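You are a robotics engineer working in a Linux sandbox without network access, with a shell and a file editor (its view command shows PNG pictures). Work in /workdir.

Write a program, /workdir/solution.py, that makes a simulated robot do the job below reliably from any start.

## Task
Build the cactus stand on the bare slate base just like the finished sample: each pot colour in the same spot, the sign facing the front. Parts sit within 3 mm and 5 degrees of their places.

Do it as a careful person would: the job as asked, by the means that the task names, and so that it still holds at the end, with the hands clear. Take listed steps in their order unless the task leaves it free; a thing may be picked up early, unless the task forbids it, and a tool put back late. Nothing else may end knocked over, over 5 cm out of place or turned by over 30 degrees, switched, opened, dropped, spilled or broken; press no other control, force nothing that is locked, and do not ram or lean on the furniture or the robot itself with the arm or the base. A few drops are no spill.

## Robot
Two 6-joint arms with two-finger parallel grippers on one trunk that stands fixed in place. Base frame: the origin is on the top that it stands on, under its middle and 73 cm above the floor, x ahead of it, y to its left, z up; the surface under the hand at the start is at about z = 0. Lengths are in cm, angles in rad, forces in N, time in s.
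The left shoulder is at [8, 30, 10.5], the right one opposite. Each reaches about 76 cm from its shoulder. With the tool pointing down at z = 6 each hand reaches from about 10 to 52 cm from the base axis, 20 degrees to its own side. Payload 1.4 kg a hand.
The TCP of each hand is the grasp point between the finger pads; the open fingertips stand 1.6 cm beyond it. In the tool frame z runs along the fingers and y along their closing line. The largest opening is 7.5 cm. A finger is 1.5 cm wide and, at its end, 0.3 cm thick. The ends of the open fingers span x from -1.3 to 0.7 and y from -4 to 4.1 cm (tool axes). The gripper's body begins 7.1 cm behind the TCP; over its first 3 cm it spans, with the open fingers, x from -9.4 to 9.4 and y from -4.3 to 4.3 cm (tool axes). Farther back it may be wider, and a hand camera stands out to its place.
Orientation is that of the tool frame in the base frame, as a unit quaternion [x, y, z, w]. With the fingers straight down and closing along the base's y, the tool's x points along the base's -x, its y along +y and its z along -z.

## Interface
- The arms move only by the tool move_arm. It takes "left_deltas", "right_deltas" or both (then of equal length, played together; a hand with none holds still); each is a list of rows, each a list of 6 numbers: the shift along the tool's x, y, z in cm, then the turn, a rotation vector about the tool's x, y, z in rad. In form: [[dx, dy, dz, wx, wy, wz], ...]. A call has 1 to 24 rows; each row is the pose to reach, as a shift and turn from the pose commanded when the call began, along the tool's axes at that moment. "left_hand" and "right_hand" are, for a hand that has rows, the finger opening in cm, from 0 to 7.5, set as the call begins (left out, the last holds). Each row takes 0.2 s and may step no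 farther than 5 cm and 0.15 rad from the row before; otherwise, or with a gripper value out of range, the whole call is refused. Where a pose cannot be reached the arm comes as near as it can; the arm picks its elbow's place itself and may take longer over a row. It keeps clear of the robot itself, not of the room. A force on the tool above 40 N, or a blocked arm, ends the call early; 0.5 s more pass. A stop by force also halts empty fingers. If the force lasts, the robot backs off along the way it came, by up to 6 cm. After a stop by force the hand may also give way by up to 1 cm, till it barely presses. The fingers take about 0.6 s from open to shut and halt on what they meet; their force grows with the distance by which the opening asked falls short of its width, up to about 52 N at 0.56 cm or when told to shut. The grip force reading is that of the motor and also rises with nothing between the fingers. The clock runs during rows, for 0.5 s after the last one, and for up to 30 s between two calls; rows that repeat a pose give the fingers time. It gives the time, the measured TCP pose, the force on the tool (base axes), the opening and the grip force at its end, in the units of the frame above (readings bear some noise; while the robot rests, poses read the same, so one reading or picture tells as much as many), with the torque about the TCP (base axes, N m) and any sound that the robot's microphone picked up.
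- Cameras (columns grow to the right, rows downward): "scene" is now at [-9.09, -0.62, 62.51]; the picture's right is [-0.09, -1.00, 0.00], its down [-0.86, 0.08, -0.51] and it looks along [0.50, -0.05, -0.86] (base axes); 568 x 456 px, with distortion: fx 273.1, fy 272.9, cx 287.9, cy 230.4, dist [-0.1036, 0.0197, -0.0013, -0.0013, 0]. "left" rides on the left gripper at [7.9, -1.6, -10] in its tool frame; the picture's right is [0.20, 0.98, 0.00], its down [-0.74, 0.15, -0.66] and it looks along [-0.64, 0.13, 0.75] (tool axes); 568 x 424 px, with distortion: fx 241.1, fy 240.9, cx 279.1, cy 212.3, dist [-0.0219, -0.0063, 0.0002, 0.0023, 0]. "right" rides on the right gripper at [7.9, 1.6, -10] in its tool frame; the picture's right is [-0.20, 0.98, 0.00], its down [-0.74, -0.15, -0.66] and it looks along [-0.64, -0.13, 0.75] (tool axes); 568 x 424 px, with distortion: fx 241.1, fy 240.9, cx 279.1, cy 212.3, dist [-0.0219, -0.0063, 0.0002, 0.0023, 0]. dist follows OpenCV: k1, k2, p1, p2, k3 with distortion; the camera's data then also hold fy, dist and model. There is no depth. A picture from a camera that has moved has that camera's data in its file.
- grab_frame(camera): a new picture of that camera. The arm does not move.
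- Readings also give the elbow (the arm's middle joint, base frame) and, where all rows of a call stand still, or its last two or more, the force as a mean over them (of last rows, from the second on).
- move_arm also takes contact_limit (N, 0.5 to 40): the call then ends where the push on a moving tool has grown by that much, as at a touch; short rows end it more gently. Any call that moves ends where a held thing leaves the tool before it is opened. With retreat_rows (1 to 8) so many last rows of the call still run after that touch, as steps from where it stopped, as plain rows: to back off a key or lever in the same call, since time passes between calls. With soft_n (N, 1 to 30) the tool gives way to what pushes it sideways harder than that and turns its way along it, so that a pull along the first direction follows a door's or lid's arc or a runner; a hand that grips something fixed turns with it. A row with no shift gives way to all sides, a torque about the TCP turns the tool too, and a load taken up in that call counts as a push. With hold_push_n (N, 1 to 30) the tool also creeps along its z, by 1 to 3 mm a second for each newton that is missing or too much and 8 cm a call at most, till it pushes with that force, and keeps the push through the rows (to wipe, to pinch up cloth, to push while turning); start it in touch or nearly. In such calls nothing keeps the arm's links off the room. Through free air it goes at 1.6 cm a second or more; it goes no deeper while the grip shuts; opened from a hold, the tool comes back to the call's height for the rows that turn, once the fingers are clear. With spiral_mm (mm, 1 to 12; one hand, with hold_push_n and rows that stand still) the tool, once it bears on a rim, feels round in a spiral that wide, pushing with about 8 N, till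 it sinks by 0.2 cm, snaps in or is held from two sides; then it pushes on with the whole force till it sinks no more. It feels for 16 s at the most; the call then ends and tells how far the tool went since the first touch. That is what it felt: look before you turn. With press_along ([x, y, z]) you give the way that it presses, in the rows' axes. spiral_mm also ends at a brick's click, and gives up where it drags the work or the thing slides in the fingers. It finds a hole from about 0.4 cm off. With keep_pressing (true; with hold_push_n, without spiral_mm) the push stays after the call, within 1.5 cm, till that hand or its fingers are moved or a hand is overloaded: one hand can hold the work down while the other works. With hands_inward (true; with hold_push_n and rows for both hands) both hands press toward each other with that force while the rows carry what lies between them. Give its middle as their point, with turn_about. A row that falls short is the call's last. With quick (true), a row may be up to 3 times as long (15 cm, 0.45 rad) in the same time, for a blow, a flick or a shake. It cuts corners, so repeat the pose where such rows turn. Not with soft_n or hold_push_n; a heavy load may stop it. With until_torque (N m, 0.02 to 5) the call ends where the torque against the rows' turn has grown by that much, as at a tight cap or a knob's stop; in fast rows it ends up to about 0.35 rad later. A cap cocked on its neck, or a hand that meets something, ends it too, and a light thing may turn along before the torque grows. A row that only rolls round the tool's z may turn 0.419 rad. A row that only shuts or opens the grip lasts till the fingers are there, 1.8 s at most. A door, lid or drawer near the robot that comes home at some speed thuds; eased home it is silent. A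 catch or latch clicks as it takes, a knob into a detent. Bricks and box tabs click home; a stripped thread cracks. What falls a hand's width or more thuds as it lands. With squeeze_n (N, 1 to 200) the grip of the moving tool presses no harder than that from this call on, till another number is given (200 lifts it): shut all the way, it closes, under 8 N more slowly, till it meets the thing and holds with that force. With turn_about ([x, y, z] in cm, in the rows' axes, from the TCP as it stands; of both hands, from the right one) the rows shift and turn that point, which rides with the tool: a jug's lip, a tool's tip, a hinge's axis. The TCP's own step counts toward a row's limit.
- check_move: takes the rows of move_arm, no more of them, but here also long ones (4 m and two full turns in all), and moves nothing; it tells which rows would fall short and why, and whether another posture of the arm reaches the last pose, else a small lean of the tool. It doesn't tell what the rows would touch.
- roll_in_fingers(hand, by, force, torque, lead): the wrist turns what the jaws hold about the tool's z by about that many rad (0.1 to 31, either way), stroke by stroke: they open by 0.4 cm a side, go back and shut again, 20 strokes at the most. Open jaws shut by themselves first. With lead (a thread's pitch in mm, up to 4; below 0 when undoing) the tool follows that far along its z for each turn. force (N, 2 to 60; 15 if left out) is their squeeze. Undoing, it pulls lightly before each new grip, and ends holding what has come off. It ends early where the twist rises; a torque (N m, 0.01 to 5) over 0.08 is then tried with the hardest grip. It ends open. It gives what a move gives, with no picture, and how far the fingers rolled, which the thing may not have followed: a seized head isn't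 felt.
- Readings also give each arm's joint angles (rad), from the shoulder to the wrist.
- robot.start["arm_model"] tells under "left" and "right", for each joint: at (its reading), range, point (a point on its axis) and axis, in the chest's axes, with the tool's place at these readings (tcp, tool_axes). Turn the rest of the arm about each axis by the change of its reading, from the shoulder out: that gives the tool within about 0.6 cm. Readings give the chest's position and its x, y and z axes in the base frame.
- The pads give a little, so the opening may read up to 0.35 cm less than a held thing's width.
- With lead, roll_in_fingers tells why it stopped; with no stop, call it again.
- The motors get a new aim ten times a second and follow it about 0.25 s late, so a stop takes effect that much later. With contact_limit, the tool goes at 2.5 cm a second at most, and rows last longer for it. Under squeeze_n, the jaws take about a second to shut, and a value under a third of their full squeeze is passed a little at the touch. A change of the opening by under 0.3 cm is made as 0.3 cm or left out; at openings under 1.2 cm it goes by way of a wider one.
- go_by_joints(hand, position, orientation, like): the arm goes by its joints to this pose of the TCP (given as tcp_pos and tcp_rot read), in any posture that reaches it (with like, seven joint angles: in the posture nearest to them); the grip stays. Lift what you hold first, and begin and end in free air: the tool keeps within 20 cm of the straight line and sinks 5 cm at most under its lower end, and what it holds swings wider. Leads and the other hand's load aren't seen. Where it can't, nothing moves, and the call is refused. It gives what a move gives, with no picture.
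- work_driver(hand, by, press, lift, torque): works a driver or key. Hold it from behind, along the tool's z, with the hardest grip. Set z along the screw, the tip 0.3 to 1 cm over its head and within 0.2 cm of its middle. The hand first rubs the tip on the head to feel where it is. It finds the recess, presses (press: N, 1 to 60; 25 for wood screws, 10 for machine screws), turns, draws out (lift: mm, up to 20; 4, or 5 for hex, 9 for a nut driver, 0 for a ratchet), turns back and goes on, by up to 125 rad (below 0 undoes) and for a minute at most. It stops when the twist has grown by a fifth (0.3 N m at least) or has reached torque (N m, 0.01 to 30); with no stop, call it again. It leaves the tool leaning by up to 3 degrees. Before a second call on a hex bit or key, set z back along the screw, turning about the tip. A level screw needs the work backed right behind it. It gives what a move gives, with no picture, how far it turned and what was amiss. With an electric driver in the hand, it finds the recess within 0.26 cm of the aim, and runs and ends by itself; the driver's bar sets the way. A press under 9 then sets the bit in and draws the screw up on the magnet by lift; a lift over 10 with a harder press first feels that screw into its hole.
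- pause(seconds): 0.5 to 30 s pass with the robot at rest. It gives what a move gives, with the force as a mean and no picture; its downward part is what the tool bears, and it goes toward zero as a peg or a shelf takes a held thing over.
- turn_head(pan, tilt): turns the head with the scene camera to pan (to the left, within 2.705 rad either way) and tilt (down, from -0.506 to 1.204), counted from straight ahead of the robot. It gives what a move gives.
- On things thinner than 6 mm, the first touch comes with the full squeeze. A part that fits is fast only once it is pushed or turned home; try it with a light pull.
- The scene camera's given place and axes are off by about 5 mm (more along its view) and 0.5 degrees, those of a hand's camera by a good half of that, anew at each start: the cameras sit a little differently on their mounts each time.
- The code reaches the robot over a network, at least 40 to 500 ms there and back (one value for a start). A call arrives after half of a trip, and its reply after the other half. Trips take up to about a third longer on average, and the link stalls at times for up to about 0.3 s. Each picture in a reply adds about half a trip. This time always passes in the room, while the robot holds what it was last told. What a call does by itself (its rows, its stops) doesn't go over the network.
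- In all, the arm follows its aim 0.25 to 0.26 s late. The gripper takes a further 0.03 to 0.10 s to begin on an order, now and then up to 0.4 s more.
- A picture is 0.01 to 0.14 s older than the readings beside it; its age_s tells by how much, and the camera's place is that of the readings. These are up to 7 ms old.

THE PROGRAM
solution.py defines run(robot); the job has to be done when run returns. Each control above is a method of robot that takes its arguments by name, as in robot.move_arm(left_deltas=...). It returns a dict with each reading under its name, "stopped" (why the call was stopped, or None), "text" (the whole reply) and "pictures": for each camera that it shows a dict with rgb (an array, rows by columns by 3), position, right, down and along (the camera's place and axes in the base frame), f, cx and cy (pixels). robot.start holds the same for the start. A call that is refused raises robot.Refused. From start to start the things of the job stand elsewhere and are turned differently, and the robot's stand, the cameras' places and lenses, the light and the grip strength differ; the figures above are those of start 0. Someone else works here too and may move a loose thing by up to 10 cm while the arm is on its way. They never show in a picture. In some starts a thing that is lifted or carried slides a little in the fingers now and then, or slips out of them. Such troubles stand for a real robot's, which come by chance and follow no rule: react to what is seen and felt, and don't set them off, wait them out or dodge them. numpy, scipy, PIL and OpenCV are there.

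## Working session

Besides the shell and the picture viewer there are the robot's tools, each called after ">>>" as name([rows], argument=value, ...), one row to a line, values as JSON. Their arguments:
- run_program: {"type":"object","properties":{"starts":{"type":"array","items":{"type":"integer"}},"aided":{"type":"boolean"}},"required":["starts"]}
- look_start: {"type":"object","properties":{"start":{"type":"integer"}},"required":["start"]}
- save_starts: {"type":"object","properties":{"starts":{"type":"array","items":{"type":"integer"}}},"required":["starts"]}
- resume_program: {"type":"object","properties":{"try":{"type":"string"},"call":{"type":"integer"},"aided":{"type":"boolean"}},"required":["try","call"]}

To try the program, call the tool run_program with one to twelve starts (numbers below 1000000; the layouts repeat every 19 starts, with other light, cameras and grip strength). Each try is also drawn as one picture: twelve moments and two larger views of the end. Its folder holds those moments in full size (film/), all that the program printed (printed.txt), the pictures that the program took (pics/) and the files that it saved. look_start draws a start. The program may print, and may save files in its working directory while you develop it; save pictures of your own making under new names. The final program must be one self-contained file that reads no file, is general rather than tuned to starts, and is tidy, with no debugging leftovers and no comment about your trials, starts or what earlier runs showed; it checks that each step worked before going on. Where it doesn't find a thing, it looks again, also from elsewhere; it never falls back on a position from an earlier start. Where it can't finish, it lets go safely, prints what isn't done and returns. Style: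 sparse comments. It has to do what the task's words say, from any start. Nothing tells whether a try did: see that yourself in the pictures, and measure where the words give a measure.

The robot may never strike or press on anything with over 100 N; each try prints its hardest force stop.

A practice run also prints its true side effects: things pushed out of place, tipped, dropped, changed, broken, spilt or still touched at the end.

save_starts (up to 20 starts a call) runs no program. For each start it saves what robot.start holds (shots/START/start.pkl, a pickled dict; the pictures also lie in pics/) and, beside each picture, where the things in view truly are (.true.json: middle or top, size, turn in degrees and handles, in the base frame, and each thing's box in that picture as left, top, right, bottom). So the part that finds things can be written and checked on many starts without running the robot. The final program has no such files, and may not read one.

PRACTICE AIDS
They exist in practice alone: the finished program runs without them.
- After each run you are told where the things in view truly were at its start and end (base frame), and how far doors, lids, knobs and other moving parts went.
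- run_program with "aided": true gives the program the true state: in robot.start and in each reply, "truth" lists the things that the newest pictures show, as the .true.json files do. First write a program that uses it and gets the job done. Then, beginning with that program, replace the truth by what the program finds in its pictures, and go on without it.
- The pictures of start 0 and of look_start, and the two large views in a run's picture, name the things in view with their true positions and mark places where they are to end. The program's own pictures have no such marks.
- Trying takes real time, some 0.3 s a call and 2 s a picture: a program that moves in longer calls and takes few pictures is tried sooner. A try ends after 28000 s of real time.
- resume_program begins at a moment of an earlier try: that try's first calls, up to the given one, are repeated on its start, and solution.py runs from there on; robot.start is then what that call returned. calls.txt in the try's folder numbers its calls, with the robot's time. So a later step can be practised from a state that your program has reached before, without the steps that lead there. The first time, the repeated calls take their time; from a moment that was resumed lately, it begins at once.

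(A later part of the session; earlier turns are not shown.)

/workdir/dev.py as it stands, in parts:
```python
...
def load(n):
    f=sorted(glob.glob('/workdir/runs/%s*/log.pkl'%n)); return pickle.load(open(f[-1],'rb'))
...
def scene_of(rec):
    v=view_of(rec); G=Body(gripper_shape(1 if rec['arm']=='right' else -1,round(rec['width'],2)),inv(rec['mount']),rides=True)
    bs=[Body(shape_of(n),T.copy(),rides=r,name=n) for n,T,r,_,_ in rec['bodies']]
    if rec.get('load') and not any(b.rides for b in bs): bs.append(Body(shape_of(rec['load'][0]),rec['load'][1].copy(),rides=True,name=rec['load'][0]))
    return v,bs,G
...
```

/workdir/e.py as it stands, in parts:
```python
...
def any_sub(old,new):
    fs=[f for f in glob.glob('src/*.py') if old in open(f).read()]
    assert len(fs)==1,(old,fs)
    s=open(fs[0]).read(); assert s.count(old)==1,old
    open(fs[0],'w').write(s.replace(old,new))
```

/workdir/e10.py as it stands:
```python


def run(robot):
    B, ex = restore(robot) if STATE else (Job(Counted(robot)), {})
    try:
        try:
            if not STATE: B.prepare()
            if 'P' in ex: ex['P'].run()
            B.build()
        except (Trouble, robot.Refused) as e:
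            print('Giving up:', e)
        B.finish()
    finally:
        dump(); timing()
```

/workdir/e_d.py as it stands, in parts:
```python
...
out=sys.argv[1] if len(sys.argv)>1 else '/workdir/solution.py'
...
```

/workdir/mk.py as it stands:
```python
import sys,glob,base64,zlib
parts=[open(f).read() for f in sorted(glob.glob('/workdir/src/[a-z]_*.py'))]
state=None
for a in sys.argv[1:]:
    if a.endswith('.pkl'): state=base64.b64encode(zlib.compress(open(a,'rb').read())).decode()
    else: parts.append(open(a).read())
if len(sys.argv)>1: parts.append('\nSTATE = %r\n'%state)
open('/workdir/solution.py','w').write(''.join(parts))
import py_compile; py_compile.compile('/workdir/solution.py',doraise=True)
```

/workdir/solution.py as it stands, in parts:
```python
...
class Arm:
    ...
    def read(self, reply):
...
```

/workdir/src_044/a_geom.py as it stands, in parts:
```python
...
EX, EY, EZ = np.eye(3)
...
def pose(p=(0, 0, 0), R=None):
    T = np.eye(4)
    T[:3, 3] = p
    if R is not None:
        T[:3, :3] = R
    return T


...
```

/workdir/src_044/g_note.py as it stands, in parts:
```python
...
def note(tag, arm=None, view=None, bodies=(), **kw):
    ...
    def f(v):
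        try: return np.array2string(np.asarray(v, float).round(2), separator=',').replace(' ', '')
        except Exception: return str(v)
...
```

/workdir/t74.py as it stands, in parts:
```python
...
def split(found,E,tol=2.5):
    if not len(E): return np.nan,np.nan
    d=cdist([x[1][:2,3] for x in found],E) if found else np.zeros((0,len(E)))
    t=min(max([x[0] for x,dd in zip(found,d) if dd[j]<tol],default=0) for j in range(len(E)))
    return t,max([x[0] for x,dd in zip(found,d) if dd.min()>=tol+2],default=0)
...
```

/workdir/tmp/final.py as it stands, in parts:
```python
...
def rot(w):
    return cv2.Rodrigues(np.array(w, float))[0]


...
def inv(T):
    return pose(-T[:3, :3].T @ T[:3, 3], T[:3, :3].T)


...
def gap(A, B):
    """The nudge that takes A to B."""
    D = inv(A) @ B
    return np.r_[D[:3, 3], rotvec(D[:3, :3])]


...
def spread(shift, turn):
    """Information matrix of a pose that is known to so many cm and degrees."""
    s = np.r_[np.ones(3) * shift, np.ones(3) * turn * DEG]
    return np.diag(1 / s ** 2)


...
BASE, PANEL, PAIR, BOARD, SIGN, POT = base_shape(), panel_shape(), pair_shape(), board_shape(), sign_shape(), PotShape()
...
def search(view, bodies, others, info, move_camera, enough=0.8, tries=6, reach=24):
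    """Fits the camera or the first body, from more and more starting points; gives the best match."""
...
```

```bash
cd /workdir; wc -l src/*; diff -r src src_044
```

```text
    93 src/a_geom.py
   245 src/b_shapes.py
   310 src/c_vision.py
   124 src/c_visionz.py
   250 src/d_arm.py
   123 src/e_room.py
    56 src/f_calib.py
    21 src/g_note.py
   124 src/h_bench.py
   221 src/i_survey.py
   145 src/j_place.py
   511 src/k_job.py
  2223 total
diff -r src/c_visionz.py src_044/c_visionz.py
63,64c63
<         unclipped = view.rgb + np.maximum(view.rgb - 215, 0) ** 2 / 32
<         self.view, self.log = view, np.log(cv2.GaussianBlur(unclipped, (0, 0), 0.5) + 12)
---
>         self.view, self.log = view, np.log(cv2.GaussianBlur(view.rgb, (0, 0), 0.5) + 12)
diff -r src/i_survey.py src_044/i_survey.py
71c71
<         for _, T in chart.find(stand_pattern(panels, levels), 60, 0.45 if self.built else 0.64):
---
>         for _, T in chart.find(stand_pattern(panels, levels), 60, 0.45 if self.built else 0.68):
131,133c131,132
<             for name, locate in (("base", self.chart_base), ("sample", self.chart_sample)):
<                 if not hiders or name not in self.things:
<                     locate(chart)
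---
>             self.chart_base(chart)
>             self.chart_sample(chart)
diff -r src/j_place.py src_044/j_place.py
86,87c86,87
<         q, pot = arm.motor.copy(), self.kind.shape is POT
<         q[1] -= (self.error()[2] - rim + 0.15 * pot) / arm.levers(point)[1]
---
>         q = arm.motor.copy()
>         q[1] -= (self.error()[2] - rim + 0.15 * (self.kind.shape is POT)) / arm.levers(point)[1]
91c91
<             if self.error()[2] < rim - 0.22 - (0.02 if pot else 0.025 * forces[1]):
---
>             if self.error()[2] < rim - 0.22 - 0.025 * forces[1]:
```

```bash
cd /workdir && grep -n "^def search" -A 40 src/c_vision.py; grep -n "KINDS = " -B 32 -A 14 src/*.py | cut -c1-170
```

```text
289:def search(view, bodies, others, info, move_camera, enough=0.8, tries=6, reach=24):
290-    """Fits the camera or the first body, from more and more starting points; gives the best match."""
291-    rng = np.random.default_rng(1)
292-    holder = view if move_camera else bodies[0]
293-    start, found = holder.T.copy(), []
294-    if not move_camera:
295-        holder.info = info
296-    for k in range(tries + 1):
297-        holder.T = nudge(start, rng.multivariate_normal(np.zeros(6), np.linalg.inv(info)) * (k > 1))
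298-        if k:
299-            seek(view, bodies, others, info, move_camera, reach, 2 + (reach > 30))
300-        fit(view, bodies, others, info if move_camera else None, origin=start)
301-        score, moved = match(view, bodies, others), gap(start, holder.T)
302-        found.append((score - 0.005 * moved @ info @ moved, score, holder.T))
303-        if found[-1][0] >= enough:
304-            break
305-    _, score, holder.T = max(found, key=lambda f: f[0])
306-    if holder.T is not found[-1][2]:
307-        fit(view, bodies, others, info if move_camera else None, (2, 2), start)
308-    if not move_camera:
309-        holder.info = None
310-    return score
src/k_job.py-23-                 POT: [(0, 0.22 * EZ, wide, 0), (2, (0.3, 0, 0.15), 3.0, 0), (2, (-0.3, 0, 0.1), 3.0, 0)]}
src/k_job.py-24-        found = []
src/k_job.py-25-        for rank, lean in enumerate(np.array(self.leans) * DEG):
src/k_job.py-26-            for yaw in (0,) if self.across == 1 else (np.pi / 2, -np.pi / 2):
src/k_job.py-27-                axes = tool_axes(yaw, lean)
src/k_job.py-28-                for cost, aside, opening, skew in spots.get(self.shape, [(0, 0, wide, 0)]):
src/k_job.py-29-                    tip = self.tip + aside + 0.55 * abs(np.sin(lean)) * (self.shape is not POT) * EZ
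src/k_job.py-30-                    found.append((cost + 0.3 * min(rank, 7), pose(tip - 1.6 * axes[:, 2], axes), opening,
src/k_job.py-31-                                  pose(tip, rot(skew * EZ)) @ pose(-tip)))
src/k_job.py-32-        return sorted(found, key=lambda f: f[0])
src/k_job.py-33-
src/k_job.py-34-    def fills(self, opening):
src/k_job.py-35-        return -0.25 < opening - self.width < 0.2
src/k_job.py-36-
src/k_job.py-37-    def held(self, load, loose, depth):
src/k_job.py-38-        """How well a load's pose is known: tightly along the closing line, to depth along the line of sight."""
src/k_job.py-39-        axis, pinch = np.arange(3) == self.across, self.tip + 0.6 * EZ
src/k_job.py-40-        shift, turn = (0.02, 0.2) if self.edge_on else (0.05, 1.0)
src/k_job.py-41-        cov = np.linalg.inv(spread(np.where(axis, shift, 0.12 * loose), np.where(axis, 1.5 * loose, turn)))
src/k_job.py-42-        sight = unit((pinch - inv(load.T)[:3, 3]) * ~axis)
src/k_job.py-43-        cov[:3, :3] += (depth ** 2 - (0.12 * loose) ** 2) * np.outer(sight, sight)
src/k_job.py-44-        lever = np.eye(6)
src/k_job.py-45-        lever[:3, 3:] = np.cross(np.eye(3), pinch)
src/k_job.py-46-        return np.linalg.inv(lever @ cov @ lever.T)
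src/k_job.py-47-
src/k_job.py-48-    def pinched(self, within):
src/k_job.py-49-        """The part's pose in the tool's frame once the fingers have centred and squared it."""
src/k_job.py-50-        closing = within[:3, self.across] * np.sign(within[1, self.across])
src/k_job.py-51-        tip = apply(within, self.tip)
src/k_job.py-52-        return pose(tip * [1, 0, 1], rot(np.cross(closing, EY))) @ pose(-tip) @ within
src/k_job.py-53-
src/k_job.py-54-
src/k_job.py:55:KINDS = {
src/k_job.py-56-    PANEL: Kind(PANEL, 1, 0.4, 2.4, (0.6, 0, 3.4), (20, 27, 13, 34, 41), [TONGUE], (0, 0, -TONGUE), (0, 3),
src/k_job.py-57-                (0.25, 0.1, 0.25, 1.2, 1.5, 1.2), (0.045, 0.04, 0.15, 1.2, 0.7, 0.4), 200),
src/k_job.py-58-    BOARD: Kind(BOARD, 0, 3.0, 4.6, (0, 0, 0.14), (14, 20, 7, 26, 0, 33, -8, 40, 47), [TAB], (0, 0, 0), (5, 0),
src/k_job.py-59-                (0.2, 0.3, 0.06, 1.5, 1.0, 2.0), (0.05, 0.04, 0.15, 0.7, 1.2, 0.35), 200),
src/k_job.py-60-    SIGN: Kind(SIGN, 0, 0.4, 2.0, (0, 0, 1.1), (20, 26, 14, 32, 38, 46), [FORK + NOTCH, FORK], (0, 0, 0), (5, 0),
src/k_job.py-61-               (0.1, 0.25, 0.15, 1.2, 1.2, 1.2), (0.05, 0.04, 0.15, 0.7, 1.2, 0.35), 200),
src/k_job.py-62-    POT: Kind(POT, 1, 2.0, 3.8, (0, 0, 1.2), (24, 19, 29, 14, 35, 8, 42, 0, 47, -8, -16, -27), [POCKET], (0, 0, 0),
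src/k_job.py-63-              (0, 0), (0.1, 0.12, 0.12, 1.5, 1.5, 6), (0.06, 0.06, 0.12, 1.5, 1.5, 6), 38),
src/k_job.py-64-}
src/k_job.py-65-
src/k_job.py-66-
src/k_job.py-67-Plan = collections.namedtuple("Plan", "cost arm grasp opening start turn skew")
src/k_job.py-68-
src/k_job.py-69-
```

```bash
cd /workdir && python - <<'E'
from e import *
any_sub('''        score = search(view, [part], others, info, False, enough, *((6, 40) if doubt > 0.5 else (1, 14)))
        note("part "''','''        effort, fits = (6, 40) if doubt > 0.5 else (1, 14), []
        # The edges of the sign's holder can pass for the sign's own.
        for aside in (0, 0.5, -0.5) if part.shape is SIGN else (0,):
            part.T = before @ pose(aside * EX)
            fits.append((search(view, [part], others, info, False, enough, *effort) - 0.1 * abs(aside), part.T))
            if fits[-1][0] >= 0.8:
                break
        score, part.T = max(fits, key=lambda f: f[0])
        note("part "''')
E
grep -n "^EX\|EX, EY" src/a_geom.py; cat dev.py | head -60
```

```text
15:EX, EY, EZ = np.eye(3)
import pickle,glob,sys,os,time
for f in sorted(glob.glob('/workdir/src/[a-z]_*.py')): exec(compile(open(f).read(),f,'exec'))
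np.set_printoptions(precision=3,suppress=True,linewidth=200)
def draw(view,bodies,others=(),sc=3,box=None,rot180=True,dots=True,gamma=0.8):
    im=cv2.resize((255*(view.rgb/255)**gamma).astype(np.uint8),None,fx=sc,fy=sc,interpolation=cv2.INTER_CUBIC)
    allb=list(bodies)+list(others); pts=[]
    for b in bodies:
        e=outline(view,b,allb)
        if not len(e['P']): continue
        d,st=edge_offsets(*edge_strength(view,b,e,2),1.5); pts.append(e['uv'])
        for uv,dd,s in zip(e['uv'],d,st):
            c=(0,255,0) if (abs(dd)<0.9 and s>2.5) else (255,0,0)
            if dots: cv2.circle(im,tuple(np.round(((uv+.5)*sc-.5)*8).astype(int)),8,c,-1,cv2.LINE_AA,3)
    if box=='auto' and pts:
        p=np.vstack(pts); lo=np.maximum(p.min(0)-12,0); hi=p.max(0)+12; im=im[int(lo[1]*sc):int(hi[1]*sc),int(lo[0]*sc):int(hi[0]*sc)]
    if rot180: im=im[::-1,::-1]
    if box is not None and box!='auto': im=im[int(box[1]*sc):int(box[3]*sc),int(box[0]*sc):int(box[2]*sc)]
    return np.ascontiguousarray(im)
def save(ims,cols=2,f='/workdir/tmp/a.png'):
    ims=list(ims); H=max(i.shape[0] for i in ims);W=max(i.shape[1] for i in ims)
    ims=[np.pad(i,((0,H-i.shape[0]),(0,W-i.shape[1]),(0,0))) for i in ims]
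    while len(ims)%cols: ims.append(ims[0]*0)
    cv2.imwrite(f,np.vstack([np.hstack(ims[i:i+cols]) for i in range(0,len(ims),cols)])[...,::-1].astype(np.uint8))
def rectify(v,T,w,h,s,ex=(0,-1,0),ey=(-1,0,0)):
    u,vv=np.meshgrid((np.arange(int(w*s))+.5)/s-w/2,(np.arange(int(h*s))+.5)/s-h/2)
    P=apply(T,u[...,None]*np.array(ex)+vv[...,None]*np.array(ey)); m=v.project(P).astype(np.float32)
    return np.clip(cv2.remap(v.rgb,m,None,cv2.INTER_CUBIC),0,255).astype(np.uint8)
from scipy.optimize import least_squares
def refit(build,par,obs,names=None,iters=3,reach=3,fixed=(),prior=None,verbose=True):
    """build(par,item)->shape ; obs: list of dict(view,body,others,key(pose group),dof mask,item)"""
    keys=[k for k in par if k not in fixed]
    groups=list(dict.fromkeys(o['key'] for o in obs)); mask={o['key']:np.array(o.get('dof',[1]*6),bool) for o in obs}
    for it in range(iters):
        data=[]
        for o in obs:
            b=o['body']; b.shape=build(par,o.get('item')); v=o['view']
            e=outline(v,b,[b]+list(o.get('others',())))
            if not len(e['P']): continue
            d,st=edge_offsets(*edge_strength(v,b,e,reach),0.6*reach+.3); ok=st>3
            w=(st**2/(st**2+64)*np.minimum(e['size']/3,1.5)*np.where(e['kind']==CREASE,.5,1))**.5
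            data.append((o,e['ids'][ok],(e['uv']+d[:,None]*e['n'])[ok],e['n'][ok],w[ok],b.in_camera(v)))
        def res(x):
            p=dict(par); p.update(zip(keys,x)); cache={}; out=[]
            for o,ids,tg,n,w,C in data:
                k=o.get('item')
                if k not in cache:
                    sh=build(p,k,False); cache[k]=np.array([l[0] for l in sh.lines]),np.array([l[1] for l in sh.lines])
                A,B=cache[k]; i=ids[:,0].astype(int); P=A[i]+ids[:,1:]*(B[i]-A[i])
                g=len(keys)+6*groups.index(o['key'])
                out.append(((o['view'].pixels(apply(nudge(C,x[g:g+6]*mask[o['key']]),P))-tg)*n).sum(1)*w)
            out.append((x[:len(keys)]-[par[k] for k in keys])*3); out.append(x[len(keys):]*0.1)
            return np.concatenate(out)
        x0=np.r_[[par[k] for k in keys],np.zeros(6*len(groups))]
        r=least_squares(res,x0,loss='cauchy',f_scale=0.5,max_nfev=12)
        par.update(zip(keys,r.x)); done=set()
        for o in obs:
            g=len(keys)+6*groups.index(o['key'])
            if id(o['body']) not in done: o['body'].T=nudge(o['body'].T,r.x[g:g+6]*mask[o['key']]); done.add(id(o['body']))
            o['body'].shape=build(par,o.get('item'))
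    sd=np.sqrt(np.diag(np.linalg.inv(r.jac.T@r.jac)))*0.5
```

```bash
cd /workdir && cat > t81.py <<'E'
from dev import *
from multiprocessing import Pool
note=lambda *a,**k:None
def one(d):
    L=pickle.load(open(d+'/log.pkl','rb')); out=[]
    for i,r in enumerate(L):
        t=r['tag'].split()
        if t[0]=='plan': k=0
        if t[0]=='part' and t[1] in ('sign',) and any(x['tag'].startswith('plan') for x in L[max(i-6,0):i]):
            k+=1; doubt=(0.45,0.15,0.05,0.05)[min(k-1,3)]
            if r['kw']['score']>=0.8: continue
            v,bs,G=scene_of(r); part=bs[0]; dd=np.array(r['kw']['d'])/[1,1,1,57,57,57]; T=part.T.copy()
            before=T@inv(pose(dd[:3],rot(dd[3:])))
            info=spread([0.1+0.6*doubt,0.1+0.15*doubt,0.1+0.15*doubt],[.5,.5,.3+3*doubt])
            res=[]
            for enough in (.65,.8):
                fits=[]
                for off in (0,.5,-.5):
                    part.T=before@pose(off*EX)
                    fits.append((search(v,[part],[G],info,False,enough,1,14)-.1*abs(off),part.T))
                    if fits[-1][0]>=.8: break
                s,Tn=max(fits,key=lambda f:f[0]); g=gap(T,Tn); res.append('%.2f@%+.2f,%+.2f,%+.2f'%(s,*g[:3]))
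            out.append('%s %d k%d log %.2f | %s'%(d[5:],i,k,r['kw']['score'],'   '.join(res)))
    return out
if __name__=='__main__':
    with Pool(2) as p:
        for o in p.map(one,[d for d in sorted(glob.glob('runs/04[1235]_start*'))]):
            for l in o: print(l)
E
time python t81.py
```

```text
041_start186 376 k3 log 0.55 | 0.84@-0.26,-0.11,-0.10   0.84@-0.26,-0.11,-0.10
041_start190 390 k1 log 0.51 | 0.73@-0.67,+0.03,+0.17   0.73@-0.67,+0.03,+0.17
041_start190 391 k2 log 0.47 | 0.70@-0.56,+0.05,+0.10   0.70@-0.56,+0.05,+0.10
041_start190 393 k3 log 0.77 | 0.71@-0.43,+0.04,-0.03   0.71@-0.43,+0.04,-0.03
041_start191 468 k1 log 0.66 | 0.61@-0.01,-0.02,+0.01   0.61@-0.01,-0.02,+0.01
041_start191 469 k2 log 0.79 | 0.70@+0.01,+0.01,-0.04   0.70@+0.01,+0.01,-0.04
041_start191 471 k3 log 0.80 | 0.80@-0.01,+0.01,+0.03   0.80@-0.01,+0.01,+0.03
042_start192 401 k2 log 0.57 | 0.71@-0.10,-0.02,-0.00   0.71@-0.10,-0.02,-0.00
042_start196 393 k1 log 0.49 | 0.82@-0.46,-0.22,-0.19   0.82@-0.46,-0.22,-0.19
042_start201 389 k2 log 0.58 | 0.66@-0.11,-0.04,+0.03   0.66@-0.11,-0.04,+0.03
042_start202 386 k2 log 0.58 | 0.69@-0.13,+0.10,+0.22   0.69@-0.13,+0.10,+0.22
042_start203 398 k1 log 0.53 | 0.86@-0.56,+0.00,+0.09   0.86@-0.56,+0.00,+0.09
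043_start207 543 k1 log 0.78 | 0.80@-0.03,-0.01,+0.02   0.80@-0.03,-0.01,+0.02
043_start215 394 k1 log 0.53 | 0.86@-0.51,-0.28,-0.11   0.86@-0.51,-0.28,-0.11
043_start215 395 k2 log 0.74 | 0.88@-0.43,+0.03,+0.17   0.88@-0.43,+0.03,+0.17
045_start221 392 k2 log 0.71 | 0.78@+0.09,-0.15,-0.46   0.83@+0.09,-0.16,-0.44
045_start221 394 k3 log 0.79 | 0.84@+0.00,+0.02,-0.00   0.84@+0.00,+0.03,-0.00
045_start222 415 k1 log 0.45 | 0.84@-0.57,-0.01,+0.15   0.84@-0.57,-0.01,+0.15
045_start226 415 k1 log 0.53 | 0.88@-0.76,-0.02,+0.15   0.88@-0.76,-0.02,+0.15
045_start226 416 k2 log 0.48 | 0.90@-0.65,-0.06,+0.09   0.90@-0.65,-0.06,+0.09
045_start226 418 k3 log 0.45 | 0.75@-0.57,+0.07,+0.09   0.75@-0.57,+0.07,+0.09
real	0m24.092s
user	0m30.590s
sys	0m7.315s
```

```bash
cd /workdir && cp -r src src_045 && python mk.py x_dev.py e10.py && python -c "import ast;ast.parse(open('solution.py').read())"
```

```text
(no output)
```

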